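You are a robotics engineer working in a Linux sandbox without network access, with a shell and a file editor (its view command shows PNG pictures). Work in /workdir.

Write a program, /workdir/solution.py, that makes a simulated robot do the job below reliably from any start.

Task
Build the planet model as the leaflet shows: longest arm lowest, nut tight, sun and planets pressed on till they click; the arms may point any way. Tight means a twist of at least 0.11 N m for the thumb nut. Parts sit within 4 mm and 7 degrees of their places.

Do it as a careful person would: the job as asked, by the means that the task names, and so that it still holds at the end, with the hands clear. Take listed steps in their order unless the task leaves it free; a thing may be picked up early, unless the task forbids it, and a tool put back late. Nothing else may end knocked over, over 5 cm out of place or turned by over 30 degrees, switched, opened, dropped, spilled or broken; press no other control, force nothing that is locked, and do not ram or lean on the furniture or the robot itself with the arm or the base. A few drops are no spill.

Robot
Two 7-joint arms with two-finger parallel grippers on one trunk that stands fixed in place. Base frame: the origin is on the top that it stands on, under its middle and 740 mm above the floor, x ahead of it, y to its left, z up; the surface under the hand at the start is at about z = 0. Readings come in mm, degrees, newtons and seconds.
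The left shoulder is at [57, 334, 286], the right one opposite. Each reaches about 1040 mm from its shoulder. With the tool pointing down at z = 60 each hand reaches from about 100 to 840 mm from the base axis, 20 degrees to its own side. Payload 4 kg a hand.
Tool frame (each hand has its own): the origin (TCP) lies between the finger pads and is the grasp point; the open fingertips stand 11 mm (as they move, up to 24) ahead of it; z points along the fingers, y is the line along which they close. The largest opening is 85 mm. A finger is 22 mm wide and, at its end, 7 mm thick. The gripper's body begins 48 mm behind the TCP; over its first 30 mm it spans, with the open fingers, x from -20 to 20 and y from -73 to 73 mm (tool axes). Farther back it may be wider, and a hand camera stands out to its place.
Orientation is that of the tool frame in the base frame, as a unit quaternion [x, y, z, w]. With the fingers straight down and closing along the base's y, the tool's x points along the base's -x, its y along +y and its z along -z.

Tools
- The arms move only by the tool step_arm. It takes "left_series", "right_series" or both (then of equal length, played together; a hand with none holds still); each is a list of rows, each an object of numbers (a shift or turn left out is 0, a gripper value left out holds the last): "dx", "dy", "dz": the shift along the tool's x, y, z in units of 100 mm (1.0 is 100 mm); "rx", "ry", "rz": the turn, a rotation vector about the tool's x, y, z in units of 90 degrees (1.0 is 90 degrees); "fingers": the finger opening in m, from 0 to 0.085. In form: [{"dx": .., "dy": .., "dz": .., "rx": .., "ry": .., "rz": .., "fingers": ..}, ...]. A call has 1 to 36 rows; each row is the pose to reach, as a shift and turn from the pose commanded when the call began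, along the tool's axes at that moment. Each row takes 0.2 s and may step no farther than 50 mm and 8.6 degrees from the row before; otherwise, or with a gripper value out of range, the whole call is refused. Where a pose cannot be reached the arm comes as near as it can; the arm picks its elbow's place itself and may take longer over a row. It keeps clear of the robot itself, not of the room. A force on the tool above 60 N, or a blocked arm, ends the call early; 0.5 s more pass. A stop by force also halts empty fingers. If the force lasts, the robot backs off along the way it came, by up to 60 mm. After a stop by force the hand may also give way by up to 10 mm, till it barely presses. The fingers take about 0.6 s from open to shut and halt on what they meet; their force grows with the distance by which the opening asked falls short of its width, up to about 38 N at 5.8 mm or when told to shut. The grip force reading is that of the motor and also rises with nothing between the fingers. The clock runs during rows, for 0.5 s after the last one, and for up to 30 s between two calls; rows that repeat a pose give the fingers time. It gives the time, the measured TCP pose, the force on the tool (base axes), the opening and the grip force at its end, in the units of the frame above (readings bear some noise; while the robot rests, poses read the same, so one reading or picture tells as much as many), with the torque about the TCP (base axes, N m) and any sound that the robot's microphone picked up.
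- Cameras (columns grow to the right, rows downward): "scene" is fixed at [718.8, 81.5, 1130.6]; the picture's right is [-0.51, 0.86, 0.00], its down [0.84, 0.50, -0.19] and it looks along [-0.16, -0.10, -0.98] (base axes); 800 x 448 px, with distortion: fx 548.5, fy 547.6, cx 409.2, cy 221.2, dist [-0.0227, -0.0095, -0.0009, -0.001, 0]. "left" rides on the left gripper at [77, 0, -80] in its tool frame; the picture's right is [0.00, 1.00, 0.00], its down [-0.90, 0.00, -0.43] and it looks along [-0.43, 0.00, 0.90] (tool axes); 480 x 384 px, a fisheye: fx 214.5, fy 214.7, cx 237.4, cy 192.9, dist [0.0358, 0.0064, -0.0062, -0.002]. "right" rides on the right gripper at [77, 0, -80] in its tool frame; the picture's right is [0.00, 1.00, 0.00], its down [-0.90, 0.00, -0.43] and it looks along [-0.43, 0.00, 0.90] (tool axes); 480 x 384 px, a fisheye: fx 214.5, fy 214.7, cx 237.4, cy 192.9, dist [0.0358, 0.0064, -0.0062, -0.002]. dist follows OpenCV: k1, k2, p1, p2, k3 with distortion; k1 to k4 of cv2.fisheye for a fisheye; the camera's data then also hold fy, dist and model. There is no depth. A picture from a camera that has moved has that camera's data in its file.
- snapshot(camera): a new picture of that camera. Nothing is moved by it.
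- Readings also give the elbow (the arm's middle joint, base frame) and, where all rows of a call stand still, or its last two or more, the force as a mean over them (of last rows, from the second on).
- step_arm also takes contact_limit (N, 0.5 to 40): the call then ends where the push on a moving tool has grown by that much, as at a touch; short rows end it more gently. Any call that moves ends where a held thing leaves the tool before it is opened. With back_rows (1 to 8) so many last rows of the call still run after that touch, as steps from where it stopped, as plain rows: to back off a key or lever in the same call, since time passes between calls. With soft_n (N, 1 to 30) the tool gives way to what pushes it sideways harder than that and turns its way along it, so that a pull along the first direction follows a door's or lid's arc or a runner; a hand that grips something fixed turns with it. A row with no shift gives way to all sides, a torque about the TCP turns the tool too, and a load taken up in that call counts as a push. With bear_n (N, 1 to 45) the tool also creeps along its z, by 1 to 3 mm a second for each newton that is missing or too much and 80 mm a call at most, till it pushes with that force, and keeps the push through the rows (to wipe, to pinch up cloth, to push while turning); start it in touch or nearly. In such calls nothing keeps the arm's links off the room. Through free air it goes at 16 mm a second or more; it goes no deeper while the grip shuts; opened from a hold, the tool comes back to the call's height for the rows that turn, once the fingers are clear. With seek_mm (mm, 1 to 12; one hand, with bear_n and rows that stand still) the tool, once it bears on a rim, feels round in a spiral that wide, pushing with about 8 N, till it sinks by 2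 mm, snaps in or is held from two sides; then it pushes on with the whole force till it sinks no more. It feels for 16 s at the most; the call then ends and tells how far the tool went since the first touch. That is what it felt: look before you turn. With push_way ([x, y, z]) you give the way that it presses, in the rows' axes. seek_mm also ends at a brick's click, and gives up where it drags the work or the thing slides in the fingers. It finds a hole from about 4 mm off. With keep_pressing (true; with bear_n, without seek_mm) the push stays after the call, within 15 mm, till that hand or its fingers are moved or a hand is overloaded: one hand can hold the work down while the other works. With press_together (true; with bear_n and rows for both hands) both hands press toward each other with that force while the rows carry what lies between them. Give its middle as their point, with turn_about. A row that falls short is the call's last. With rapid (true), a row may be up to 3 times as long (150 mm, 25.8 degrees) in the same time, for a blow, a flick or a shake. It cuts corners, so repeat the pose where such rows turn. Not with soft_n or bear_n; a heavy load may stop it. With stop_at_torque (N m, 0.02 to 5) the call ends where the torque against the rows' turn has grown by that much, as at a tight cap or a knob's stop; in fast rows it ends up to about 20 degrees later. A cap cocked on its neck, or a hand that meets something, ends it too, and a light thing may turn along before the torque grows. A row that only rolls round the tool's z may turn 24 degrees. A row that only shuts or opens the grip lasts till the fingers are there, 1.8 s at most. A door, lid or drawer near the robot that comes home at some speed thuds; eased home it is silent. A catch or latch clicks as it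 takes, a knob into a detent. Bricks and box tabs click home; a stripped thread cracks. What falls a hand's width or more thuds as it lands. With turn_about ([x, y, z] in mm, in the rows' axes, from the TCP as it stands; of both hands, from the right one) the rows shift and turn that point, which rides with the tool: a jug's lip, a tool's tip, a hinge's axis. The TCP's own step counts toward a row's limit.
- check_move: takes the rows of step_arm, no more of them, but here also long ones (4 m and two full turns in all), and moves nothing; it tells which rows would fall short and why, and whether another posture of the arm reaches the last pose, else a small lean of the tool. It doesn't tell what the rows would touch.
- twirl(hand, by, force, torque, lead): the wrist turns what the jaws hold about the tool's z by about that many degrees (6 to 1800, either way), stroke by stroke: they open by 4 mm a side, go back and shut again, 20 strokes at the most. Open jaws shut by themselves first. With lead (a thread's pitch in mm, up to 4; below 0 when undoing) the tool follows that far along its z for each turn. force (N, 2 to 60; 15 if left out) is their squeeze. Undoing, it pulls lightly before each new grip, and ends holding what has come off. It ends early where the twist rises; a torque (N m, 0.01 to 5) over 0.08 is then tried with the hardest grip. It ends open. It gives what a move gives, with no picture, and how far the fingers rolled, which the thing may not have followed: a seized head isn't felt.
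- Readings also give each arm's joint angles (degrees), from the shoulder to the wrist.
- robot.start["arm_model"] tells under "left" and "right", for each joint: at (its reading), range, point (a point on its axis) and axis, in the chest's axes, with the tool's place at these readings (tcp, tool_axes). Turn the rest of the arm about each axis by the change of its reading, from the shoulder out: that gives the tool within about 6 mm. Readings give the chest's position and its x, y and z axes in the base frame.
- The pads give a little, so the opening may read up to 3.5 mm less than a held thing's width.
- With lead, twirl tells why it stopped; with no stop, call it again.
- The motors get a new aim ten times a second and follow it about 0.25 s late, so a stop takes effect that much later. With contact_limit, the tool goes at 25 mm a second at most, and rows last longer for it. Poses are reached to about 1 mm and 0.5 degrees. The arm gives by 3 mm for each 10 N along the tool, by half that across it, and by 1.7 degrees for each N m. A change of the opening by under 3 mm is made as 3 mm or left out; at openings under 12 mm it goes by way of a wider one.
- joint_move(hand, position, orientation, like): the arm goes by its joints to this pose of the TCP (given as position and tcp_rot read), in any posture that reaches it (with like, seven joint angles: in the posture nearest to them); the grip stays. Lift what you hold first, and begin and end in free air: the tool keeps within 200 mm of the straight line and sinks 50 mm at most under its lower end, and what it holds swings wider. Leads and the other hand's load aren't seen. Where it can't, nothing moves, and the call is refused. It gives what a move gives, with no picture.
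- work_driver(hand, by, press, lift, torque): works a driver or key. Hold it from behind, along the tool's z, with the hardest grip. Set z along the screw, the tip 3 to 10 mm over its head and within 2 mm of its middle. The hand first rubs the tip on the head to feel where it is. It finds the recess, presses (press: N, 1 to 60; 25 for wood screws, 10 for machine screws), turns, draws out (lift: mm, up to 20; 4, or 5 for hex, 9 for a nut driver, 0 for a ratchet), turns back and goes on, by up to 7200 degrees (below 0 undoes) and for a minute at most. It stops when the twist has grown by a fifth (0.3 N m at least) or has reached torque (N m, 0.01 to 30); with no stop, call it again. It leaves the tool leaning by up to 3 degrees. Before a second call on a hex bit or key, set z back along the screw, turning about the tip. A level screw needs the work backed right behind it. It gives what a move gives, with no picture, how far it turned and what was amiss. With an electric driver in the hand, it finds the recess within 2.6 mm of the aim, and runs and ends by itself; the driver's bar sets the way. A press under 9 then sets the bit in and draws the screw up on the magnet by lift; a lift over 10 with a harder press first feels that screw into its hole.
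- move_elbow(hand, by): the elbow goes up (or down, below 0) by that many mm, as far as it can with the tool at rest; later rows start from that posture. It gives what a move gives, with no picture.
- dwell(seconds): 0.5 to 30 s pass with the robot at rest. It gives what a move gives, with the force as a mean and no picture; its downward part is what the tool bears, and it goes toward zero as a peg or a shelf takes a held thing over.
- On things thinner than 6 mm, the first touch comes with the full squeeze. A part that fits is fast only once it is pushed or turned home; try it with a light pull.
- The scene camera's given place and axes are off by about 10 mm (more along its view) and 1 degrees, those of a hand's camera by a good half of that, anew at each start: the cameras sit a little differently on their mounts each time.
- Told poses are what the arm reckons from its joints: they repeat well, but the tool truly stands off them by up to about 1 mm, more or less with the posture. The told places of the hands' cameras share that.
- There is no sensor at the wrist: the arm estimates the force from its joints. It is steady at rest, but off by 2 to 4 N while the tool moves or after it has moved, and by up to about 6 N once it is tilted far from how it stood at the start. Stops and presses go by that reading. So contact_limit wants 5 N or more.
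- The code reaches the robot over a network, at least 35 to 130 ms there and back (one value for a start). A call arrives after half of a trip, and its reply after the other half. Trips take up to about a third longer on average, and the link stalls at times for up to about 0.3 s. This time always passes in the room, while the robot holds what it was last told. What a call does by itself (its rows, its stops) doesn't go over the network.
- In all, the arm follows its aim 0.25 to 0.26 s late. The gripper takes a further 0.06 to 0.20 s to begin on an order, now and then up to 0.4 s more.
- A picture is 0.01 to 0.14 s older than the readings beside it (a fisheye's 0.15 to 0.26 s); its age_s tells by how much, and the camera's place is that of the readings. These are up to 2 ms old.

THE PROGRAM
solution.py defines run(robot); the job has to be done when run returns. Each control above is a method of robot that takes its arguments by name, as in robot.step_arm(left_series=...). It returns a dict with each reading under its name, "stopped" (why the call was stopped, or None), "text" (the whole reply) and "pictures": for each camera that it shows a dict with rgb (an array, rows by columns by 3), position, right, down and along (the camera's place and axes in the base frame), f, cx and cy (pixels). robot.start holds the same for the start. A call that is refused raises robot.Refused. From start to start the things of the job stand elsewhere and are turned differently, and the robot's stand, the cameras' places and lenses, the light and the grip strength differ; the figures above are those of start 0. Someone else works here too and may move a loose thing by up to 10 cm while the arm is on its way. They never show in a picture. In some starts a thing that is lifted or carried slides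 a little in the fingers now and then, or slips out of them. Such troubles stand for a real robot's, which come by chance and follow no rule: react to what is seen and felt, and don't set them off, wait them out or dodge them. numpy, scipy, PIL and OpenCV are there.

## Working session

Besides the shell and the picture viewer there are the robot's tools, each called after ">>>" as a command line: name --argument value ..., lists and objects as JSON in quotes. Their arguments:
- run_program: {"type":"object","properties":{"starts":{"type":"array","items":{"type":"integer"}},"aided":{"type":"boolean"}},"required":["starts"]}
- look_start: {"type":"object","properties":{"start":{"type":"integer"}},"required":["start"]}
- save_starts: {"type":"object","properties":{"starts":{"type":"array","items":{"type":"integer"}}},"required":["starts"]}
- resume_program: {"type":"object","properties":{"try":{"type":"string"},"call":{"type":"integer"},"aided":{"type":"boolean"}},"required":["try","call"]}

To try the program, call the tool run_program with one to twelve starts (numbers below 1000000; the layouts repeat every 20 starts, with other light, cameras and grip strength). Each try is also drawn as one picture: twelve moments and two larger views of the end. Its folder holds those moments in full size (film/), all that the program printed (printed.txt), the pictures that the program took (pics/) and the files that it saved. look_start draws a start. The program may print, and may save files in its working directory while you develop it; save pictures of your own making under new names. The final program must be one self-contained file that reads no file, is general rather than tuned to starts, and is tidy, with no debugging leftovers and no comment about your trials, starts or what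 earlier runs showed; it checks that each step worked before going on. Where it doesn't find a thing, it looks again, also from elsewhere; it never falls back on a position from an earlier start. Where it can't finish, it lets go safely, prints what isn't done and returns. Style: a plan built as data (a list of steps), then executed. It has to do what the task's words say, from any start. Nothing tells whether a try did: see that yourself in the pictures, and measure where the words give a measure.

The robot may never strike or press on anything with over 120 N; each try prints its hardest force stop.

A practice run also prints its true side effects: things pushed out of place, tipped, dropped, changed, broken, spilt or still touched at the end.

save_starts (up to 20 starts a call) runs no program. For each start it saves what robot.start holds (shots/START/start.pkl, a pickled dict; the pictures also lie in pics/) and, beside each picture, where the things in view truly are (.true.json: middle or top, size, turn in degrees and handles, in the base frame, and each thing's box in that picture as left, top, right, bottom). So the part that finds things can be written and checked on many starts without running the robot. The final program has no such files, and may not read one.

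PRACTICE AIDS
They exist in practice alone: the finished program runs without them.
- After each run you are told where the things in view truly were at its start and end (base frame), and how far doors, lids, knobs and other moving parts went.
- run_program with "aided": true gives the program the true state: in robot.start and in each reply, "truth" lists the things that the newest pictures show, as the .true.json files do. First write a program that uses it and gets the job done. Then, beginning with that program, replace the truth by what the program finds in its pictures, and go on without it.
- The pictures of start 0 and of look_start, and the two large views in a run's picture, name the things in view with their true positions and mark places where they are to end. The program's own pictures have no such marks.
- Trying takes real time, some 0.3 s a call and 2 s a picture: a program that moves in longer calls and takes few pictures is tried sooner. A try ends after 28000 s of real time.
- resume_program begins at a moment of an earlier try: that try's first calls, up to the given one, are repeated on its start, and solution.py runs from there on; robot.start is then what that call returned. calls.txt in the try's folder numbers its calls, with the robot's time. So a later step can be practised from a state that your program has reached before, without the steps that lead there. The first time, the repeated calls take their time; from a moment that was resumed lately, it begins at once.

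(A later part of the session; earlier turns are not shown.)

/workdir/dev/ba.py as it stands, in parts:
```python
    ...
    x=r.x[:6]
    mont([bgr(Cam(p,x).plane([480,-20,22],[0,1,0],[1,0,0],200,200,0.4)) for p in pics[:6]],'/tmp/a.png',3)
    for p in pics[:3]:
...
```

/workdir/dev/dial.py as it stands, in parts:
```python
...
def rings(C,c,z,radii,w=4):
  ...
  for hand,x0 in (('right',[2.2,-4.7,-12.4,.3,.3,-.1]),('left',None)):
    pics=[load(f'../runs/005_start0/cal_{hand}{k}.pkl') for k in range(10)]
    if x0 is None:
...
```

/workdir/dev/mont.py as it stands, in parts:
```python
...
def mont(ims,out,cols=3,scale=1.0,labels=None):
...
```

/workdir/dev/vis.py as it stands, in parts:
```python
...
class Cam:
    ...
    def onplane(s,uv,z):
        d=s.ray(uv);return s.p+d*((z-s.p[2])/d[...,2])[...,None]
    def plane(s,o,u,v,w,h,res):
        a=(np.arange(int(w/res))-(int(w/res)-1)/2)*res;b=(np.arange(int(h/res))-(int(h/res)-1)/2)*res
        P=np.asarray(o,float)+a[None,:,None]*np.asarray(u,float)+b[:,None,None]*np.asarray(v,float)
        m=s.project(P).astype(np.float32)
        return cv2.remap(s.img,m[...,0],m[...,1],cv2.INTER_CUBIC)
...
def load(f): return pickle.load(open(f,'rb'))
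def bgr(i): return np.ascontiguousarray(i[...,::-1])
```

```bash
cd /workdir; cat > dev/p1_geom.py <<'EOF'
import itertools
import math

import cv2
import numpy as np
from scipy import ndimage
from scipy.optimize import least_squares
from scipy.spatial.transform import Rotation

UP = np.array([0.0, 0.0, 1.0])
POINTING_DOWN = np.diag([1.0, -1.0, -1.0])


class Trouble(Exception):
    """A step did not work out; the message says what was seen or felt."""


# ---------------------------------------------------------------- geometry (mm, degrees)

def norm(v):
    return float(np.linalg.norm(v))


def unit(v):
    v = np.asarray(v, float)
    return v / (np.linalg.norm(v, axis=-1, keepdims=True) + 1e-12)


def turn(rotvec):
    """Rotation matrix of a rotation vector."""
    x, y, z = rotvec
    size = math.sqrt(x * x + y * y + z * z)
    if size < 1e-9:
        return np.eye(3)
    k = np.array([[0, -z, y], [z, 0, -x], [-y, x, 0]]) / size
    return np.eye(3) + math.sin(math.radians(size)) * k + (1 - math.cos(math.radians(size))) * k @ k


def rotvec_of(R):
    return Rotation.from_matrix(R).as_rotvec(degrees=True)


def angle_between(a, b):
    return math.degrees(math.atan2(norm(np.cross(a, b)), float(np.dot(a, b))))


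def turn_onto(a, b):
    """The smallest rotation that takes direction a to direction b."""
    axis = np.cross(a, b)
    if norm(axis) < 1e-9:
        axis = across(a)[0]
    return turn(unit(axis) * angle_between(a, b))


def across(axis):
    """Two unit vectors at right angles to an axis and to each other."""
    axis = unit(axis)
    u = unit(np.cross([0.0, 1.0, 0.0] if abs(axis[1]) < 0.9 else [1.0, 0.0, 0.0], axis))
    return u, np.cross(axis, u)


def wrap(angle):
    return (angle + 180.0) % 360.0 - 180.0


def heading(angle):
    return np.array([math.cos(math.radians(angle)), math.sin(math.radians(angle)), 0.0])


def bearing(v):
    return math.degrees(math.atan2(v[1], v[0]))


def at_height(p, z):
    return np.array([p[0], p[1], z], float)


def tool_axes(yaw, pitch=0.0, roll=0.0):
    """A tool pointing down with its camera towards yaw; pitch swings the fingers to the camera's side."""
    return turn(UP * yaw) @ POINTING_DOWN @ turn([roll, 0, 0]) @ turn([0, pitch, 0])


class Pose:
    def __init__(self, p, R=None):
        self.p = np.array(p, float)
        self.R = np.eye(3) if R is None else np.array(R, float)

    def __matmul__(self, other):
        return Pose(self.p + self.R @ other.p, self.R @ other.R)

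    def inverse(self):
        return Pose(-self.R.T @ self.p, self.R.T)

    def to_world(self, points):
        return np.asarray(points, float) @ self.R.T + self.p

    def to_local(self, points):
        return (np.asarray(points, float) - self.p) @ self.R

    def shifted(self, by):
        return Pose(self.p + by, self.R)
EOF
cat > dev/p2_kin.py <<'EOF'


# ---------------------------------------------------------------- the robot's arms

class Linkage:
    """One arm's joints, for telling beforehand what it reaches with its elbow up."""

    def __init__(self, start, side):
        model = start["arm_model"][side]
        chest = Pose(start["chest position"], np.array(start["chest axes"]).T)
        self.zero = np.array(model["at"], float)
        self.limits = np.array(model["range"], float)
        self.points = chest.to_world(model["point"])
        self.axes = unit(np.array(model["axis"]) @ chest.R.T)
        u, _, vt = np.linalg.svd(chest.R @ np.array(model["tool_axes"]).T)
        self.tool = Pose(chest.to_world(model["tcp"]), u @ vt)
        self.column = at_height(self.points[0], 0.0)
        self.sense = np.sign(self.axes[0][2])

    def forward(self, q):
        """The tool's pose, and each joint's point and axis."""
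        R, t = np.eye(3), np.zeros(3)
        points, axes = np.empty((7, 3)), np.empty((7, 3))
        for i in range(7):
            points[i], axes[i] = R @ self.points[i] + t, R @ self.axes[i]
            R = R @ turn(self.axes[i] * (q[i] - self.zero[i]))
            t = points[i] - R @ self.points[i]
        return Pose(t, R) @ self.tool, points, axes

    def follow(self, pose, q):
        """Joint angles near q that give the pose with the third joint straight, or None."""
        q = np.array(q, float)
        q[2] = 0.0
        free = [0, 1, 3, 4, 5, 6]
        for _ in range(25):
            now, points, axes = self.forward(q)
            miss = np.r_[pose.p - now.p, np.radians(rotvec_of(pose.R @ now.R.T)) * 300]
            if norm(miss) < 1.0:
                return q
            J = np.hstack([np.cross(axes, now.p - points), axes * 300])[free].T
            step = np.degrees(np.linalg.solve(J.T @ J + 40 * np.eye(6), J.T @ miss))
            q[free] += step * min(1.0, 35 / (np.abs(step).max() + 1e-9))
            q[3] = max(q[3], 3.0)
        return None

    def slack(self, q):
        """How many degrees are left to the nearest joint limit; a nearly straight elbow counts as one."""
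        return min((q - self.limits[:, 0]).min(), (self.limits[:, 1] - q).min(), (q[3] - 12.0) / 2)

    def solve(self, pose):
        """The elbow-up posture for a pose, or None where the arm does not reach it."""
        wrist = pose.p - 309.0 * pose.R[:, 2] - self.column
        span = norm(wrist - UP * self.points[1][2])
        if not 240.0 < span < 812.0:
            return None
        azimuth = bearing(wrist)
        bend = 2 * math.degrees(math.acos(min(span / 820.0, 1.0)))
        roll = wrap(swing_and_twist(pose.R)[1] - azimuth)
        q = self.follow(pose, [self.sense * azimuth, 90 - bend / 2, 0, bend, 0, 90 - bend / 2, self.sense * roll])
        if q is None:
            return None
        if abs(wrap(q[4])) > 115:
            q[4:] = q[4] + 180, -q[5], q[6] + 180
        q = wrap(q)
        return q if self.slack(q) > 3.0 else None


def swing_and_twist(R):
    """An orientation as a lean from pointing down (a rotation vector) and a yaw before that lean."""
    lean = turn_onto(-UP, R[:, 2])
    return rotvec_of(lean), bearing((lean.T @ R)[:, 0])


class Hand:
    """Moves one hand along straight lines and keeps its newest readings."""

    def __init__(self, robot, side, readings):
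        self.robot, self.side, self.readings = robot, side, readings
        self.links = Linkage(robot.start, side)
        self.mount_error = np.zeros(6)

    def read(self, name):
        return np.array(self.readings[f"{self.side}_{name}"], float)

    @property
    def pose(self):
        return Pose(self.read("position"), Rotation.from_quat(self.read("tcp_rot")).as_matrix())

    @property
    def gap(self):
        return float(self.read("finger_gap"))

    def call(self, control, **arguments):
        try:
            reply = getattr(self.robot, control)(**arguments)
        except self.robot.Refused as refusal:
            raise Trouble(f"{control} was refused: {refusal}") from refusal
        self.readings.update({name: value for name, value in reply.items() if name in self.readings})
        return reply

    def rows_to(self, poses, gap=None):
        here, rows = self.pose, []
        for pose in poses:
            numbers = np.r_[here.to_local(pose.p) / 100, rotvec_of(here.R.T @ pose.R) / 90]
            rows.append(dict(zip(("dx", "dy", "dz", "rx", "ry", "rz"), map(float, numbers))))
            if gap is not None:
                rows[-1]["fingers"] = float(np.clip(gap, 0, 85)) / 1000
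        return rows

    def play(self, poses, gap=None, **options):
        return self.call("step_arm", **{f"{self.side}_series": self.rows_to(poses, gap)}, **options)

    def between(self, a, b, stride):
        """Poses from a to b, turning the way that keeps the last joint within its range."""
        (lean_a, yaw_a), (lean_b, yaw_b) = swing_and_twist(a.R), swing_and_twist(b.R)
        out_a, out_b = (bearing(x.p - 309.0 * x.R[:, 2] - self.links.column) for x in (a, b))
        spin = wrap(yaw_b - out_b) - wrap(yaw_a - out_a) + wrap(out_b - out_a)
        if abs(wrap(spin)) < 12:
            spin = wrap(spin)
        count = max(1, math.ceil(norm(b.p - a.p) / stride), math.ceil(math.hypot(spin, 1.3 * norm(lean_b - lean_a)) / 8))
        return [Pose(a.p + (b.p - a.p) * t, turn(lean_a + (lean_b - lean_a) * t) @ tool_axes(yaw_a + spin * t))
                for t in np.arange(1, count + 1) / count]

    def move(self, *goals, gap=None, stride=45.0, rest=0):
        """Go through the goals in free air."""
        poses = []
        for goal in goals:
            poses += self.between(poses[-1] if poses else self.pose, goal, stride)
        poses += poses[-1:] * rest
        while poses:
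            count = len(poses) if len(poses) <= 36 else math.ceil(len(poses) / math.ceil(len(poses) / 36))
            reply = self.play(poses[:count], gap)
            if reply["stopped"] or norm(self.pose.p - poses[count - 1].p) > 6:
                raise Trouble(f"the {self.side} hand did not get there: {reply['stopped'] or 'out of reach'}")
            poses = poses[count:]
        return reply

    def settle(self, goal, within=0.25, gap=None):
        """Go to a pose and take out what the arm misses it by."""
        for _ in range(4):
            self.move(goal, gap=gap)
            if norm(self.pose.p - goal.p) < within and norm(rotvec_of(self.pose.R.T @ goal.R)) < 0.4:
                break

    def swing_to(self, goal):
        """Go by the joints into the elbow-up posture of a pose."""
        q = self.links.solve(goal)
        if q is None:
            raise Trouble(f"the {self.side} hand does not reach {goal.p.round()}")
        self.call("joint_move", hand=self.side, position=goal.p.tolist(),
                  orientation=Rotation.from_matrix(goal.R).as_quat().tolist(), like=q.tolist())

    def fingers(self, gap):
        return self.play([self.pose], gap)

    def feel(self, goal, limit, stride=4.0):
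        """Go slowly towards a pose until something pushes back; tells whether it did."""
        stride = max(stride, norm(goal.p - self.pose.p) / 34)
        return self.play(self.between(self.pose, goal, stride), contact_limit=limit)
EOF
cat > dev/devhelp.py <<'EOF'

import pickle, time, os
def say(r):
    return [l for l in r['text'].split('\n') if not l.startswith(('left_','right_','chest','t:')) and 'joints allow' not in l]
def st(H,r=None):
    return f"t={H.readings['t']} p={H.pose.p} F={H.read('ft_force')} M={H.read('moment')} gap={H.gap} g={H.read('finger_force')} {say(r) if r else ''}"
def shot(H,tag=None):
    r=H.robot.snapshot(camera=H.side);pic=dict(r['pictures'][H.side]);pic['tcp']=H.pose.p;pic['quat']=H.read('tcp_rot');pic['gap']=H.gap;pic['truth']=r.get('truth');pic['mount']=H.mount_error
    pic['all']=dict(H.readings)
    if tag: pickle.dump(pic,open(f'{tag}.pkl','wb'))
    return pic
def hands(robot):
    rd={k:v for k,v in robot.start.items() if k.startswith(('left_','right_')) or k=='t'}
    if 'arm_model' not in robot.start: robot.start['arm_model']=pickle.load(open('/workdir/shots/0/start.pkl','rb'))['arm_model']
    return Hand(robot,'left',rd),Hand(robot,'right',rd)
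EOF
cat > dev/t_kin.py <<'EOF'
class Rb: pass
for s in (0,4):
    rb=Rb();rb.start=pickle.load(open(f'/workdir/shots/{s}/start.pkl','rb'))
    L,R=hands(rb)
    for H in (L,R):
        p,pts,ax=H.links.forward(H.read('joint angles'));print(p.p,H.pose.p,norm(rotvec_of(p.R.T@H.pose.R)))
        print([round(norm(pts[i+1]-pts[i])) for i in range(6)],norm(pts[5]-p.p))
        for pose in [Pose([480,-20,190],tool_axes(0)),Pose([480,-20,190],tool_axes(90)),Pose([700,0,20],tool_axes(0)),Pose([830,136,20],tool_axes(0,30)),Pose([450,0,300],tool_axes(90,90)),Pose([169,-380,15],tool_axes(-130))]:
            t=time.time();q=H.links.solve(pose);print(H.side,None if q is None else q.round(),round(time.time()-t,4))
    print(R.links.forward([38.8, 34.3, 4.1, 80.9, -2.6, 64.9, -34.3])[0].p, L.links.forward([5.9, 66.0, -55.4, 60.0, 50.7, 75.7, -54.3])[0].p)
EOF
cat dev/p1_geom.py dev/p2_kin.py dev/devhelp.py dev/t_kin.py > /tmp/t.py; python3 /tmp/t.py
```

```text
[459.51153896 290.10730143 298.61196039] [459.4 290.2 298.4] 0.015222870154201486
[128, 211, 210, 208, 106, 168] 309.50040387695776
left [ 40.  37.   0.  75.  -0.  67. -40.] 0.0014
left [  40.   37.    0.   75.   -0.   67. -130.] 0.0009
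left [ 27.  77.   0.  23.  -0.  81. -27.] 0.0012
left [ 17.  65.   0.  58.  18.  29. -31.] 0.0014
left None 0.0068
left [81. 77.  0. 24. -0. 79. 49.] 0.0011
[ 425.66124085 -175.54300794  319.33307925] [ 425.2 -175.1  319.9] 0.09987890359771386
[128, 210, 211, 209, 106, 167] 309.50003230342054
right [ 36.  34.   0.  81.  -0.  65. -36.] 0.001
right [36. 34.  0. 81. -0. 65. 54.] 0.0009
right [ 27.  77.   0.  23.  -0.  81. -27.] 0.0011
right None 0.0059
right [  3.  42.   0. 118. -93.  89. 160.] 0.0014
right None 0.0
[479.67577746 -19.34293542 189.84446969] [620.24537319  50.22861187  79.54472704]
[513.51660295 449.42978052 325.27309729] [513.3 449.6 325.4] 0.012299645455184006
[128, 210, 211, 209, 106, 168] 309.5000323033129
left [ 40.  37.   0.  75.   0.  67. -40.] 0.001
left [  40.   37.    0.   75.    0.   67. -130.] 0.0009
left [ 27.  77.   0.  23.   0.  80. -27.] 0.0011
left [ 17.  65.   0.  58.  18.  29. -31.] 0.001
left None 0.0066
left [81. 77.  0. 24.  0. 79. 49.] 0.0011
[ 445.15089326 -115.00824185  280.50075951] [ 445.3 -114.1  280.6] 0.10169261948033675
[128, 210, 211, 209, 106, 168] 309.5004685019713
right [ 36.  34.   0.  81.  -0.  65. -36.] 0.0009
right [36. 34.  0. 81. -0. 65. 54.] 0.0011
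right [ 27.  77.   0.  22.  -0.  81. -27.] 0.0011
right None 0.007
right [  3.  43.   0. 118. -93.  89. 160.] 0.0015
right None 0.0
[479.36299296 -19.42545866 190.04464605] [620.12089688  49.93717011  79.88438074]
```

```bash
cd /workdir; cat > dev/e2.py <<'EOF'
def run(robot):
    L,R=hands(robot)
    L.swing_to(Pose([400,380,300],tool_axes(0)));R.swing_to(Pose([430,-200,300],tool_axes(0)))
    def calib(H):
        for k,(yaw,pitch,z) in enumerate([(0,0,190),(0,25,200),(80,0,200),(-80,0,200),(-80,-20,240)]):
            H.move(Pose(np.array([480,-20,z])-heading(yaw)*25,tool_axes(yaw,pitch)),rest=1);shot(H,f'cal_{H.side}{k}')
    calib(R)
    def touch(H,tag,x,y,z0,z1,gap=0,yaw=0):
        H.move(Pose(at_height(H.pose.p,200),H.pose.R),Pose([x,y,200],tool_axes(yaw)),Pose([x,y,z0],tool_axes(yaw)),gap=gap,rest=1)
        print(tag,'before',st(H))
        r=H.feel(Pose([x,y,z1],tool_axes(yaw)),6,stride=2);print(tag,st(H,r))
        r=H.call('dwell',seconds=0.5);print(tag,'dwell',st(H,r))
    touch(R,'table',520,-480,40,10);touch(R,'board',560,-110,50,15);touch(R,'dial',480,-88,70,30);touch(R,'post',480,-20,180,150)
    touch(R,'hub',553,-170,60,25);touch(R,'bar',553,-225,60,25,yaw=90);touch(R,'pin',379,-173,140,100)
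    R.move(Pose([379,-173,200],tool_axes(0)),Pose([500,-100,200],tool_axes(0)))
    for d in [.3,.3,.3,-.3,-.3,-.3,1,-1,.1,.1]:
        a=R.pose.p;R.play([R.pose.shifted([d,d,d])]);print('step',d,(R.pose.p-a).round(2))
    R.move(Pose([400,-380,300],tool_axes(0)),gap=85)
    calib(L)
    L.move(Pose([450,100,330],tool_axes(0)))
    R.swing_to(Pose([450,-60,330],tool_axes(90,90)))
    for g in (85,28):
        L.move(Pose([450,100,330],tool_axes(0)),gap=g,rest=3);shot(R,f'envx{g}')
    for g in (28,85):
        L.move(Pose([450,100,330],tool_axes(-90)),gap=g,rest=3);shot(R,f'envy{g}')
    L.move(Pose([450,100,330],tool_axes(-90,45)),rest=3);shot(R,f'envz')
EOF
cat dev/p1_geom.py dev/p2_kin.py dev/devhelp.py dev/e2.py > solution.py
```

```text
(no output)
```

>>> run_program --starts '[0]'

```text
start 0: the program ran to its end; ended at 133 s after 67 calls; force stops 0; side effects: none; picture: runs/006_start0/film.png
truly, at the start (base frame, mm): planet model base middle [480.0, -20.0, 74.0], turned 90.0 degrees; planet arm middle [379.0, -285.0, 52.0], turned 90.0 degrees; planet arm middle [437.0, -251.0, 47.0], turned -90.0 degrees; planet arm middle [458.0, -476.0, 43.0], turned -88.0 degrees; planet arm middle [553.0, -219.0, 38.0], turned -90.0 degrees; planet arm middle [611.0, -341.0, 34.0], turned 90.0 degrees; planet arm middle [367.0, 196.0, 29.0], turned 126.0 degrees; planet arm middle [355.0, 361.0, 25.0], turned -177.0 degrees; planet arm middle [660.0, -85.0, 18.0], turned 75.0 degrees; brass collar middle [521.0, 395.0, 10.0], turned -6.0 degrees; model neptune ball middle [408.0, 306.0, 18.0], turned 17.0 degrees; model uranus ball middle [580.0, 107.0, 18.0], turned -58.0 degrees; model saturn ball middle [466.0, 228.0, 20.0], turned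 94.0 degrees; model jupiter ball middle [640.0, 140.0, 23.0], turned -119.0 degrees; model mars ball middle [309.0, -83.0, 7.0], turned 132.0 degrees; model earth ball middle [367.0, -100.0, 17.0], turned 157.0 degrees
truly, at the end (base frame, mm): planet model base middle [480.0, -20.0, 74.0], turned 90.0 degrees; planet arm middle [379.0, -285.0, 52.0], turned 90.0 degrees; planet arm middle [437.0, -251.0, 47.0], turned -90.0 degrees; planet arm middle [458.0, -476.0, 43.0], turned -88.0 degrees; planet arm middle [553.0, -218.0, 38.0], turned -90.0 degrees; planet arm middle [611.0, -341.0, 34.0], turned 90.0 degrees; planet arm middle [367.0, 196.0, 29.0], turned 126.0 degrees; planet arm middle [355.0, 361.0, 25.0], turned -177.0 degrees; planet arm middle [660.0, -85.0, 18.0], turned 75.0 degrees; brass collar middle [521.0, 395.0, 10.0], turned -6.0 degrees; model neptune ball middle [408.0, 306.0, 18.0], turned 18.0 degrees; model uranus ball middle [580.0, 107.0, 18.0], turned -58.0 degrees; model saturn ball middle [466.0, 228.0, 20.0], turned 94.0 degrees; model jupiter ball middle [640.0, 140.0, 23.0], turned -119.0 degrees; model mars ball middle [309.0, -83.0, 7.0], turned 132.0 degrees; model earth ball middle [367.0, -100.0, 17.0], turned 157.0 degrees
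0.18] gap=0.0 g=30.6 []
dial before t=48.7 p=[479.8 -87.6  70.3] F=[-1.1 -0.4 -1.5] M=[-0.01 -0.29  0.07] gap=0.0 g=30.1 
dial t=52.0 p=[479.6 -88.2  48.8] F=[0.4 0.6 0.4] M=[0.02 0.36 0.18] gap=0.0 g=30.4 ["stopped in row 14 (right hand): the force on the tool changed by as much as was asked; the commanded pose now lies on the row's line, as far along as the tool got"]
dial dwell t=53.1 p=[479.7 -88.2  48.8] F=[ 0.6  0.8 -0.4] M=[0.04 0.32 0.18] gap=0.0 g=30.4 []
post before t=55.2 p=[481.3 -20.6 180.3] F=[-0.1 -0.1 -0.8] M=[0.13 0.08 0.14] gap=0.0 g=30.7 
post t=58.2 p=[480.5 -19.8 163.7] F=[ 0.3 -0.2  0.1] M=[0.09 0.13 0.23] gap=0.0 g=30.8 ["stopped in row 12 (right hand): the force on the tool changed by as much as was asked; the commanded pose now lies on the row's line, as far along as the tool got"]
post dwell t=59.3 p=[480.6 -19.7 163.7] F=[ 0.6  0.1 -0.5] M=[0.09 0.1  0.24] gap=0.0 g=30.5 []
hub before t=61.8 p=[ 551.9 -171.3   59.7] F=[ 0.4  0.7 -1.1] M=[0.   0.1  0.09] gap=0.0 g=30.2 
hub t=64.9 p=[ 552.6 -170.1   40.9] F=[-0.7  0.   0.4] M=[0.13 0.03 0.18] gap=0.0 g=30.7 ["stopped in row 13 (right hand): the force on the tool changed by as much as was asked; the commanded pose now lies on the row's line, as far along as the tool got"]
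hub dwell t=66.0 p=[ 552.8 -170.1   41. ] F=[-0.2  0.1 -0.3] M=[0.14 0.03 0.19] gap=0.0 g=30.2 []
bar before t=70.8 p=[ 552.3 -225.    59.6] F=[ 0.2 -0.2 -1.6] M=[0.28 0.21 0.11] gap=0.0 g=30.4 
bar t=74.1 p=[ 553.6 -225.    38.8] F=[0.8 1.4 1.8] M=[0.03 0.2  0.15] gap=0.0 g=28.0 ["stopped in row 14 (right hand): the force on the tool changed by as much as was asked; the commanded pose now lies on the row's line, as far along as the tool got"]
bar dwell t=75.2 p=[ 553.6 -224.9   38.9] F=[0.7 1.6 1.5] M=[0.03 0.19 0.16] gap=0.0 g=28.0 []
pin before t=79.5 p=[ 378.8 -172.6  138.6] F=[-0.2  0.5 -0.2] M=[0.07 0.02 0.02] gap=0.0 g=30.6 
pin t=82.9 p=[ 379.  -173.2  117.7] F=[1.4 0.8 0. ] M=[0.06 0.28 0.16] gap=0.0 g=30.0 ["stopped in row 14 (right hand): the force on the tool changed by as much as was asked; the commanded pose now lies on the row's line, as far along as the tool got"]
pin dwell t=84.0 p=[ 379.  -173.3  117.7] F=[ 1.3  0.7 -0.6] M=[0.06 0.27 0.16] gap=0.0 g=30.3 []
step 0.3 [-0.3 -0.2 -0.4]
step 0.3 [0.8 0.6 1.1]
step 0.3 [-0.1 -0.1 -0.2]
step -0.3 [0.  0.  0.1]
step -0.3 [0. 0. 0.]
step -0.3 [-0.9 -0.6 -1.2]
step 1 [1.1 0.6 1.1]
step -1 [-1.4 -0.7 -1.3]
step 0.1 [0.2 0.1 0.3]
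step 0.1 [ 0.  -0.1 -0.1]
```

```bash
cd /workdir; head -c 2500 runs/006_start0/printed.txt
```

```text
table before t=34.5 p=[ 521.8 -479.3   37.3] F=[-0.6  0.7 -1.4] M=[ 0.06 -0.07  0.18] gap=0.0 g=30.4 
table t=36.9 p=[ 521.1 -479.4   23.9] F=[-0.7  1.5  1.6] M=[-0.12  0.02  0.2 ] gap=0.0 g=30.3 ["stopped in row 9 (right hand): the force on the tool changed by as much as was asked; the commanded pose now lies on the row's line, as far along as the tool got"]
table dwell t=38.0 p=[ 521.3 -479.5   23.9] F=[-0.5  1.4  1.4] M=[-0.12  0.01  0.2 ] gap=0.0 g=30.5 []
board before t=42.1 p=[ 560.6 -109.5   48.7] F=[-0.4  0.6 -1.5] M=[-0.01  0.    0.17] gap=0.0 g=30.6 
board t=45.0 p=[ 560.3 -110.4   31.8] F=[-0.2  1.2  0.4] M=[-0.07  0.14  0.19] gap=0.0 g=30.3 ["stopped in row 12 (right hand): the force on the tool changed by as much as was asked; the commanded pose now lies on the row's line, as far along as the tool got"]
board dwell t=46.1 p=[ 560.5 -110.3   31.8] F=[0.1 1.5 0. ] M=[-0.07  0.12  0.18] gap=0.0 g=30.6 []
dial before t=48.7 p=[479.8 -87.6  70.3] F=[-1.1 -0.4 -1.5] M=[-0.01 -0.29  0.07] gap=0.0 g=30.1 
dial t=52.0 p=[479.6 -88.2  48.8] F=[0.4 0.6 0.4] M=[0.02 0.36 0.18] gap=0.0 g=30.4 ["stopped in row 14 (right hand): the force on the tool changed by as much as was asked; the commanded pose now lies on the row's line, as far along as the tool got"]
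dial dwell t=53.1 p=[479.7 -88.2  48.8] F=[ 0.6  0.8 -0.4] M=[0.04 0.32 0.18] gap=0.0 g=30.4 []
post before t=55.2 p=[481.3 -20.6 180.3] F=[-0.1 -0.1 -0.8] M=[0.13 0.08 0.14] gap=0.0 g=30.7 
post t=58.2 p=[480.5 -19.8 163.7] F=[ 0.3 -0.2  0.1] M=[0.09 0.13 0.23] gap=0.0 g=30.8 ["stopped in row 12 (right hand): the force on the tool changed by as much as was asked; the commanded pose now lies on the row's line, as far along as the tool got"]
post dwell t=59.3 p=[480.6 -19.7 163.7] F=[ 0.6  0.1 -0.5] M=[0.09 0.1  0.24] gap=0.0 g=30.5 []
hub before t=61.8 p=[ 551.9 -171.3   59.7] F=[ 0.4  0.7 -1.1] M=[0.   0.1  0.09] gap=0.0 g=30.2 
hub t=64.9 p=[ 552.6 -170.1   40.9] F=[-0.7  0.   0.4] M=[0.13 0.03 0.18] gap=0.0 g=30.7 ["stopped in row 13 (right hand): the force on the tool changed by as much as was asked; the commanded pose now lies on the row's line, as far along as the tool got"]
hub dwell t=66.0 p=[ 552.8 -170.1   41. ] F=[-0.2  0.1 -0.3] M=[0.14 0.03 0.19] gap=0.0 g=30.2 []
bar before t=70.8 p=[ 552.3 -225.    59.6] F=[ 0.2 -0.2 -1.6] M=[0.28 0.21 0.11] gap=0.0 g=30.4 
bar t=74.1 p=[ 553.6 -225.    38.8] F=[0.8 1.4 1.8] M=[0.03 0.2  0.15] gap=0.0 g=28.0 ["stopped in row 14 (right hand): the force on t
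```

```bash
cd /workdir/dev; cat > t.py <<'EOF'
from dial import *
d='../runs/006_start0/'
X={}
for hand,x0 in (('right',[2,-5.5,-12.7,.16,.38,-.12]),('left',[0,0,3,-.2,-.65,-.97])):
    pics=[load(d+f'cal_{hand}{k}.pkl') for k in range(5)]
    x=np.r_[x0,480,-20,25,27.5,27,57.3,78]
    for it in range(3):
        E=[rings(Cam(p,x[:6]),x[6:8],0,[(x[10],x[9],'edge'),(x[11],x[8],'ridge'),(x[12],x[8],'ridge')],w=5 if it==0 else 3) for p in pics]
        def res(x):
            return np.concatenate([np.hypot(*(Cam(p,x[:6]).onplane(e[k],x[9] if k==0 else x[8])[:,:2]-x[6:8]).T)-x[10+k] for p,e in zip(pics,E) for k in range(3)])
        r=least_squares(res,x,loss='cauchy',f_scale=.4);x=r.x
    np.set_printoptions(suppress=True);print(hand,x.round(2),np.median(abs(r.fun)))
    r=least_squares(lambda v:res(np.r_[v[:8],25,v[8:]]),np.r_[x[:8],x[9:]],loss='cauchy',f_scale=.4);print(r.x.round(2),np.median(abs(r.fun)));X[hand]=r.x[:6]
ims=[]
for t in ['envx85','envy85','envy28']:
    p=load(d+t+'.pkl');C=Cam(p,X['right']);o=np.array(p['all']['left_position'])
    im=bgr(C.plane(o+[0,0,90],[1,0,0],[0,0,-1],260,260,0.4));im=cv2.convertScaleAbs(im,alpha=1.8)
    for k in range(-120,121,20):
        c=int(324.5+k/.4);cv2.line(im,(c,0),(c,649),(0,255,255) if k==0 else (90,200,90),1);cv2.putText(im,str(k),(c+2,645),0,.35,(0,0,255))
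    for k in range(-20,221,20):
        c=int(324.5+(90-k)/.4);cv2.line(im,(0,c),(649,c),(0,255,255) if k==0 else (90,200,90),1);cv2.putText(im,str(k),(2,c-2),0,.35,(0,0,255))
    ims.append(im);print(C.p-o)
mont(ims,'/tmp/a.png',3)
EOF
python3 t.py
```

```text
right [  2.31  -4.66 -10.99   0.32   0.31  -0.08 480.2  -19.93  29.04  31.39
  26.62  56.4   76.78] 0.15851341687035614
[  2.54  -5.43 -13.13   0.25   0.28  -0.1  480.2  -19.94  27.35  27.21
  57.63  78.45] 0.17095747763840663
left [ -1.47   4.1    8.94   0.72  -0.41  -0.85 479.6  -20.48  23.64  27.17
  26.87  57.56  78.3 ] 0.18638588101266862
[ -1.46   4.22   9.54   0.73  -0.41  -0.86 479.61 -20.48  28.51  26.67
  57.15  77.74] 0.1865440254840678
[   2.31670246 -248.44030861   87.53374044]
[   1.81730942 -249.84006756   88.23381372]
[   2.81617577 -248.44030766   87.53386713]
```

View /tmp/a.png

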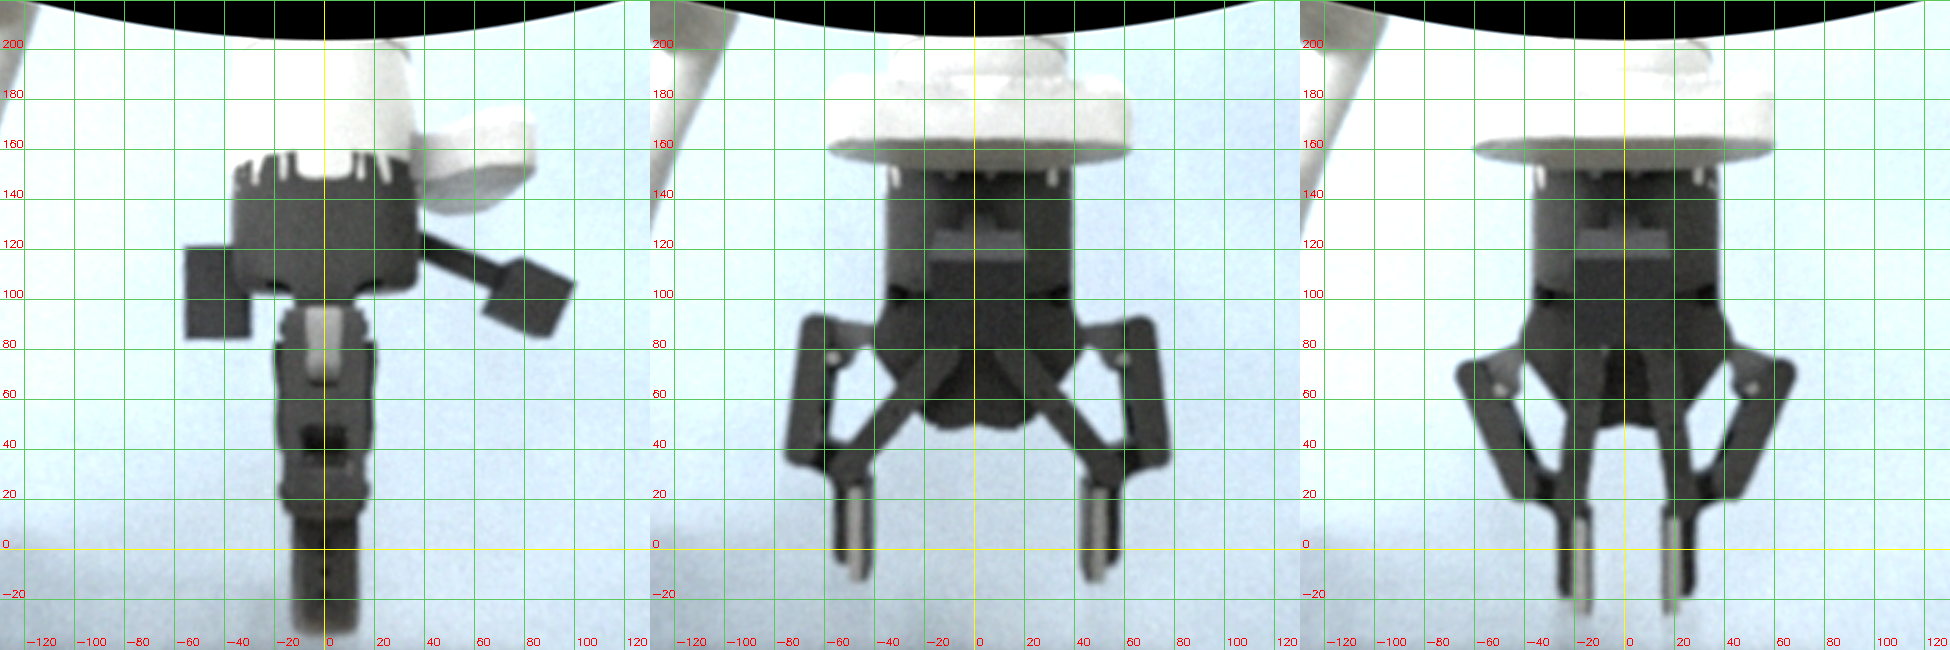

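```bash
cd /workdir/dev; cat > t.py <<'EOF'
from dial import *
XL=np.array([-1.46,4.22,9.54,0.73,-0.41,-0.86]);XR=np.array([2.54,-5.43,-13.13,0.25,0.28,-0.1])
def grid(im,c,w,res,step=5):
    im=im.copy();n=im.shape[0]
    for k in np.arange(np.ceil((c[1]-w/2)/step)*step,c[1]+w/2,step):
        u=int(round((n-1)/2+(k-c[1])/res));im[:,u]=im[:,u]*.6+100
        if k%10==0:cv2.putText(im,str(int(k)),(u+2,n-4),0,.35,(0,0,255))
    for k in np.arange(np.ceil((c[0]-w/2)/step)*step,c[0]+w/2,step):
        u=int(round((n-1)/2+(k-c[0])/res));im[u]=im[u]*.6+100
        if k%10==0:cv2.putText(im,str(int(k)),(2,u-2),0,.35,(0,0,255))
    return im
d='../runs/005_start0/'
L=[('t_sun',635,30,30,70),('t_nut',635,360,20,60),('t_nut',595,305,17,50),('t_satb',524,228,14,40),('t_col',521,395,11,50),('t_merc',660,-90,15,80)]
ims=[]
for t,x,y,z,w in L:
    C=Cam(load(d+t+'.pkl'),XR if t=='t_merc' else XL);print(t,C.p)
    ims.append(grid(bgr(C.plane([x,y,z],[0,1,0],[1,0,0],w,w,w/500)),(x,y),w,w/500))
mont(ims,'/tmp/a.png',3,1)
EOF
python3 t.py
```

```text
t_sun [688.94115882  52.00498407 152.12464292]
t_nut [667.44202662 351.9084424  126.42429058]
t_nut [667.44202662 351.9084424  126.42429058]
t_satb [537.94169947 231.30762969 131.32451793]
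t_col [567.54429448 391.90955607 120.92184298]
t_merc [728.61603053 -86.9202343  149.07500721]
```

View /tmp/a.png

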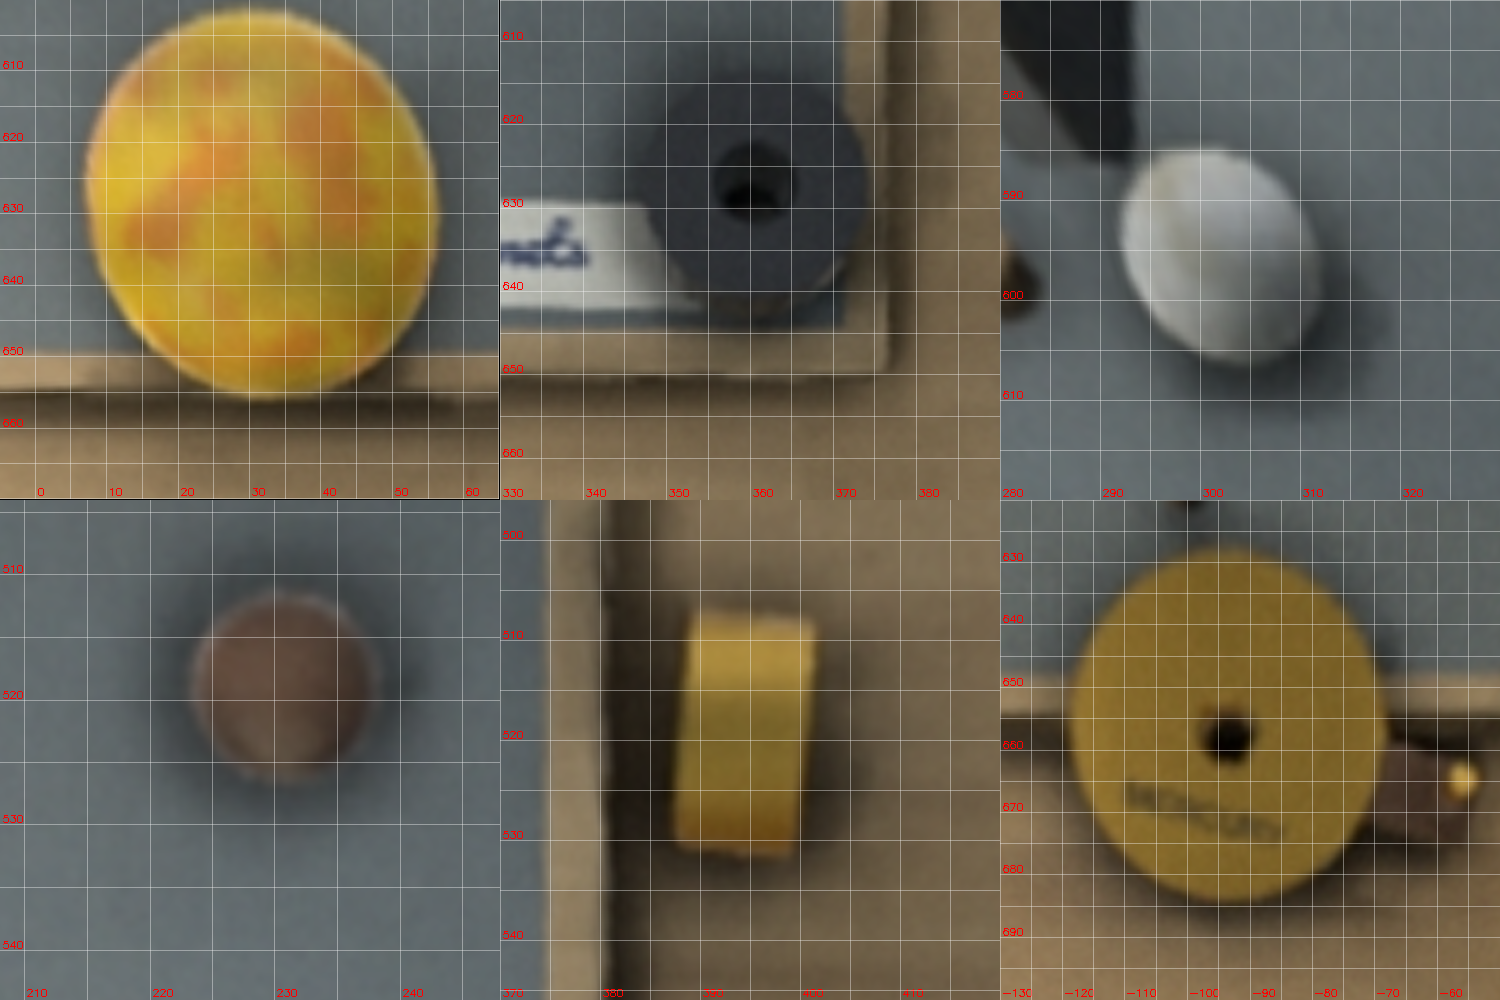

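```bash
cd /workdir; cat > dev/e3.py <<'EOF'
def tip(g): return 11+math.sqrt(57.4**2-(g/2-5.5)**2)-43.9-0.5
def run(robot):
    L,R=hands(robot)
    L.swing_to(Pose([400,380,300],tool_axes(0)));R.swing_to(Pose([430,-200,300],tool_axes(0)))
    park={'left':Pose([380,400,300],tool_axes(0)),'right':Pose([380,-400,300],tool_axes(0))}
    B=np.array([480,-20,0.])
    def up(H,z=215): return Pose(at_height(H.pose.p,max(z,H.pose.p[2])),H.pose.R)
    def place(H,tag,obj_in_tool,goal_R,seat,open_):
        def tool(z): return Pose(at_height(B,z),goal_R)@obj_in_tool.inverse()
        H.move(up(H),Pose(at_height(tool(0).p,215),tool(0).R));H.settle(tool(146),0.5);shot(H,tag+'_over');print(tag,'over',st(H),tool(146).p.round(1))
        r=H.feel(tool(seat-3),6);print(tag,'down',st(H,r),tool(seat).p.round(1));shot(H,tag+'_down')
        H.fingers(open_);H.move(up(H));shot(H,tag+'_after')
    arms=[('nep',R,(379,-285),236,90,95),('ura',R,(437,-251),212,-90,-110),('sat',R,(458,-476),181,-88,-85),('jup',R,(553,-219),147,-90,-55),('mars',R,(611,-341),123,90,178),('earth',L,(367,196),104,126,140),('ven',L,(355,361),85,-177,30),('merc',R,None,67,75,-20)]
    last=R
    for k,(tag,H,c,ln,yaw,goal) in enumerate(arms):
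        if H is not last: last.move(up(last),park[last.side]);last=H
        if c:
            obj=Pose(np.r_[c,8]-heading(yaw)*(ln/2-25),turn(UP*yaw))
        else:
            obj=Pose([654.5,-96,6],turn([0,16,0])@turn(UP*yaw))
        if k<6: g=Pose([45 if k<5 else 40,0,1+tip(12)],tool_axes(180));op=28
        else: g=Pose([0,0,1.5+tip(50)],tool_axes(0));op=64
        t=obj@g
        H.move(up(H),Pose(at_height(t.p,215),t.R),t.shifted(UP*40),gap=op);shot(H,tag+'_pre')
        H.settle(t,0.6);r=H.fingers(0);print(tag,'grip',st(H,r));g=obj.inverse()@H.pose
        H.move(t.shifted(UP*40));shot(H,tag+'_held')
        place(H,tag,g.inverse(),turn(UP*goal),28+9*k,op)
    R.move(up(R),park['right'])
    # collar
    H=L;c=np.array([519.8,394.5,11]);ax=heading(94)
    Rt=tool_axes(-86,40);t=Pose(c-Rt[:,2]*19+Rt[:,0]*-0,Rt).shifted(UP*3)
    H.move(up(H),Pose(at_height(t.p,215),t.R),t.shifted(UP*40),gap=40);shot(H,'col_pre')
    r=H.feel(t,6);print('col',st(H,r));r=H.fingers(0);print(st(H,r));held=H.pose.inverse()@Pose(c,turn_onto(UP,ax));H.move(H.pose.shifted(UP*50));shot(H,'col_held')
    t=Pose([560,230,8+11],tool_axes(-86,-30));t.p-=t.R@held.p
    H.move(Pose(at_height(t.p,100),t.R));r=H.feel(t.shifted(-UP*6),6);print('col down',st(H,r));shot(H,'col_down');H.fingers(40);H.move(up(H,100));H.move(Pose([540,230,80],tool_axes(0)));shot(H,'col_flat')
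    H.move(up(H))
EOF
cat dev/p1_geom.py dev/p2_kin.py dev/devhelp.py dev/e3.py > solution.py
```

```text
(no output)
```

>>> run_program --starts '[0]'

```text
start 0: the program crashed; ended at 191 s after 128 calls; force stops 0; side effects: none; picture: runs/007_start0/film.png
truly, at the start (base frame, mm): planet model base middle [480.0, -20.0, 74.0], turned 90.0 degrees; planet arm middle [379.0, -285.0, 52.0], turned 90.0 degrees; planet arm middle [437.0, -251.0, 47.0], turned -90.0 degrees; planet arm middle [458.0, -476.0, 43.0], turned -88.0 degrees; planet arm middle [553.0, -219.0, 38.0], turned -90.0 degrees; planet arm middle [611.0, -341.0, 34.0], turned 90.0 degrees; planet arm middle [367.0, 196.0, 29.0], turned 126.0 degrees; planet arm middle [355.0, 361.0, 25.0], turned -177.0 degrees; planet arm middle [660.0, -85.0, 18.0], turned 75.0 degrees; brass collar middle [521.0, 395.0, 10.0], turned -6.0 degrees; model neptune ball middle [408.0, 306.0, 18.0], turned 17.0 degrees; model uranus ball middle [580.0, 107.0, 18.0], turned -58.0 degrees; model saturn ball middle [466.0, 228.0, 20.0], turned 94.0 degrees; model jupiter ball middle [640.0, 140.0, 23.0], turned -119.0 degrees; model mars ball middle [309.0, -83.0, 7.0], turned 132.0 degrees; model earth ball middle [367.0, -100.0, 17.0], turned 157.0 degrees
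truly, at the end (base frame, mm): planet model base middle [480.0, -20.0, 74.0], turned 90.0 degrees; planet arm middle [471.0, 72.0, 72.0], turned 95.0 degrees; planet arm middle [449.0, -94.0, 76.0], turned -113.0 degrees; planet arm middle [486.0, -85.0, 81.0], turned -85.0 degrees; planet arm middle [508.0, -59.0, 85.0], turned -55.0 degrees; planet arm middle [444.0, -19.0, 90.0], turned 178.0 degrees; planet arm middle [460.0, -2.0, 94.0], turned 140.0 degrees; planet arm middle [496.0, -11.0, 99.0], turned 29.0 degrees; planet arm middle [660.0, -85.0, 18.0], turned 75.0 degrees; brass collar middle [521.0, 395.0, 10.0], turned -6.0 degrees; model neptune ball middle [408.0, 306.0, 18.0], turned 17.0 degrees; model uranus ball middle [580.0, 107.0, 18.0], turned -58.0 degrees; model saturn ball middle [466.0, 228.0, 20.0], turned 94.0 degrees; model jupiter ball middle [640.0, 140.0, 23.0], turned -119.0 degrees; model mars ball middle [309.0, -83.0, 7.0], turned 132.0 degrees; model earth ball middle [367.0, -100.0, 17.0], turned 157.0 degrees
=[0.03 0.17 0.1 ] gap=12.0 g=37.7  [505.7 -57.3 171.6]
jup down t=105.8 p=[505.9 -57.   80.4] F=[ 0.4  0.8 -0.3] M=[-0.11  0.19  0.14] gap=12.0 g=37.5 ["stopped in row 24 (right hand): the force on the tool changed by as much as was asked; the commanded pose now lies on the row's line, as far along as the tool got"] [505.7 -57.3  80.6]
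mars grip t=117.2 p=[ 610.9 -333.1   34.2] F=[ 0.2  0.6 -0.9] M=[ 0.17  0.15 -0.01] gap=12.0 g=37.8 []
mars over t=124.6 p=[435.6 -17.6 171.2] F=[-0.2  0.2 -2.1] M=[ 0.03 -0.01 -0.05] gap=12.0 g=37.4  [435.6 -18.6 172.2]
mars down t=130.0 p=[435.5 -18.6  90. ] F=[-0.6  0.4  1.2] M=[0.11 0.11 0.32] gap=12.0 g=37.9 ["stopped in row 22 (right hand): the force on the tool changed by as much as was asked; the commanded pose now lies on the row's line, as far along as the tool got"] [435.6 -18.6  90.2]
earth grip t=141.1 p=[358.9 207.1  32.7] F=[-0.2 -1.   0.1] M=[ 0.16 -0.07 -0.11] gap=12.0 g=37.4 []
earth over t=149.0 p=[448.2   6.  170.9] F=[ 0.6  0.4 -1.1] M=[ 0.09  0.   -0.09] gap=12.0 g=37.6  [448.8   6.2 170.7]
earth down t=153.9 p=[449.1   6.2  97.6] F=[-1.7  0.7  1.3] M=[-0.12 -0.31 -0.13] gap=12.0 g=37.5 ["stopped in row 20 (left hand): the force on the tool changed by as much as was asked; the commanded pose now lies on the row's line, as far along as the tool got"] [448.8   6.2  97.7]
ven grip t=168.7 p=[371.9 361.5  30.2] F=[-0.8  1.3  0.3] M=[-0.26 -0.16 -0.15] gap=50.1 g=37.9 []
ven over t=176.9 p=[480.5 -19.4 168.6] F=[-1.5 -0.7 -1.7] M=[ 0.16 -0.37  0.01] gap=50.1 g=38.0  [480.3 -19.4 168.2]
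ven down t=181.2 p=[479.9 -19.9 104.1] F=[-0.9 -0.1  1.4] M=[-0.22 -0.07 -0.08] gap=50.1 g=38.2 ["stopped in row 17 (left hand): the force on the tool changed by as much as was asked; the commanded pose now lies on the row's line, as far along as the tool got"] [480.3 -19.4 104.2]
Traceback (most recent call last):
  File "solution.py", line 299, in run
    H.move(up(H),Pose(at_height(t.p,215),t.R),t.shifted(UP*40),gap=op);shot(H,tag+'_pre')
    ~~~~~~^^^^^^^^^^^^^^^^^^^^^^^^^^^^^^^^^^^^^^^^^^^^^^^^^^^^^^^^^^^^
  File "solution.py", line 235, in move
    raise Trouble(f"the {self.side} hand did not get there: {reply['stopped'] or 'out of reach'}")
<run_path>.Trouble: the right hand did not get there: out of reach
```

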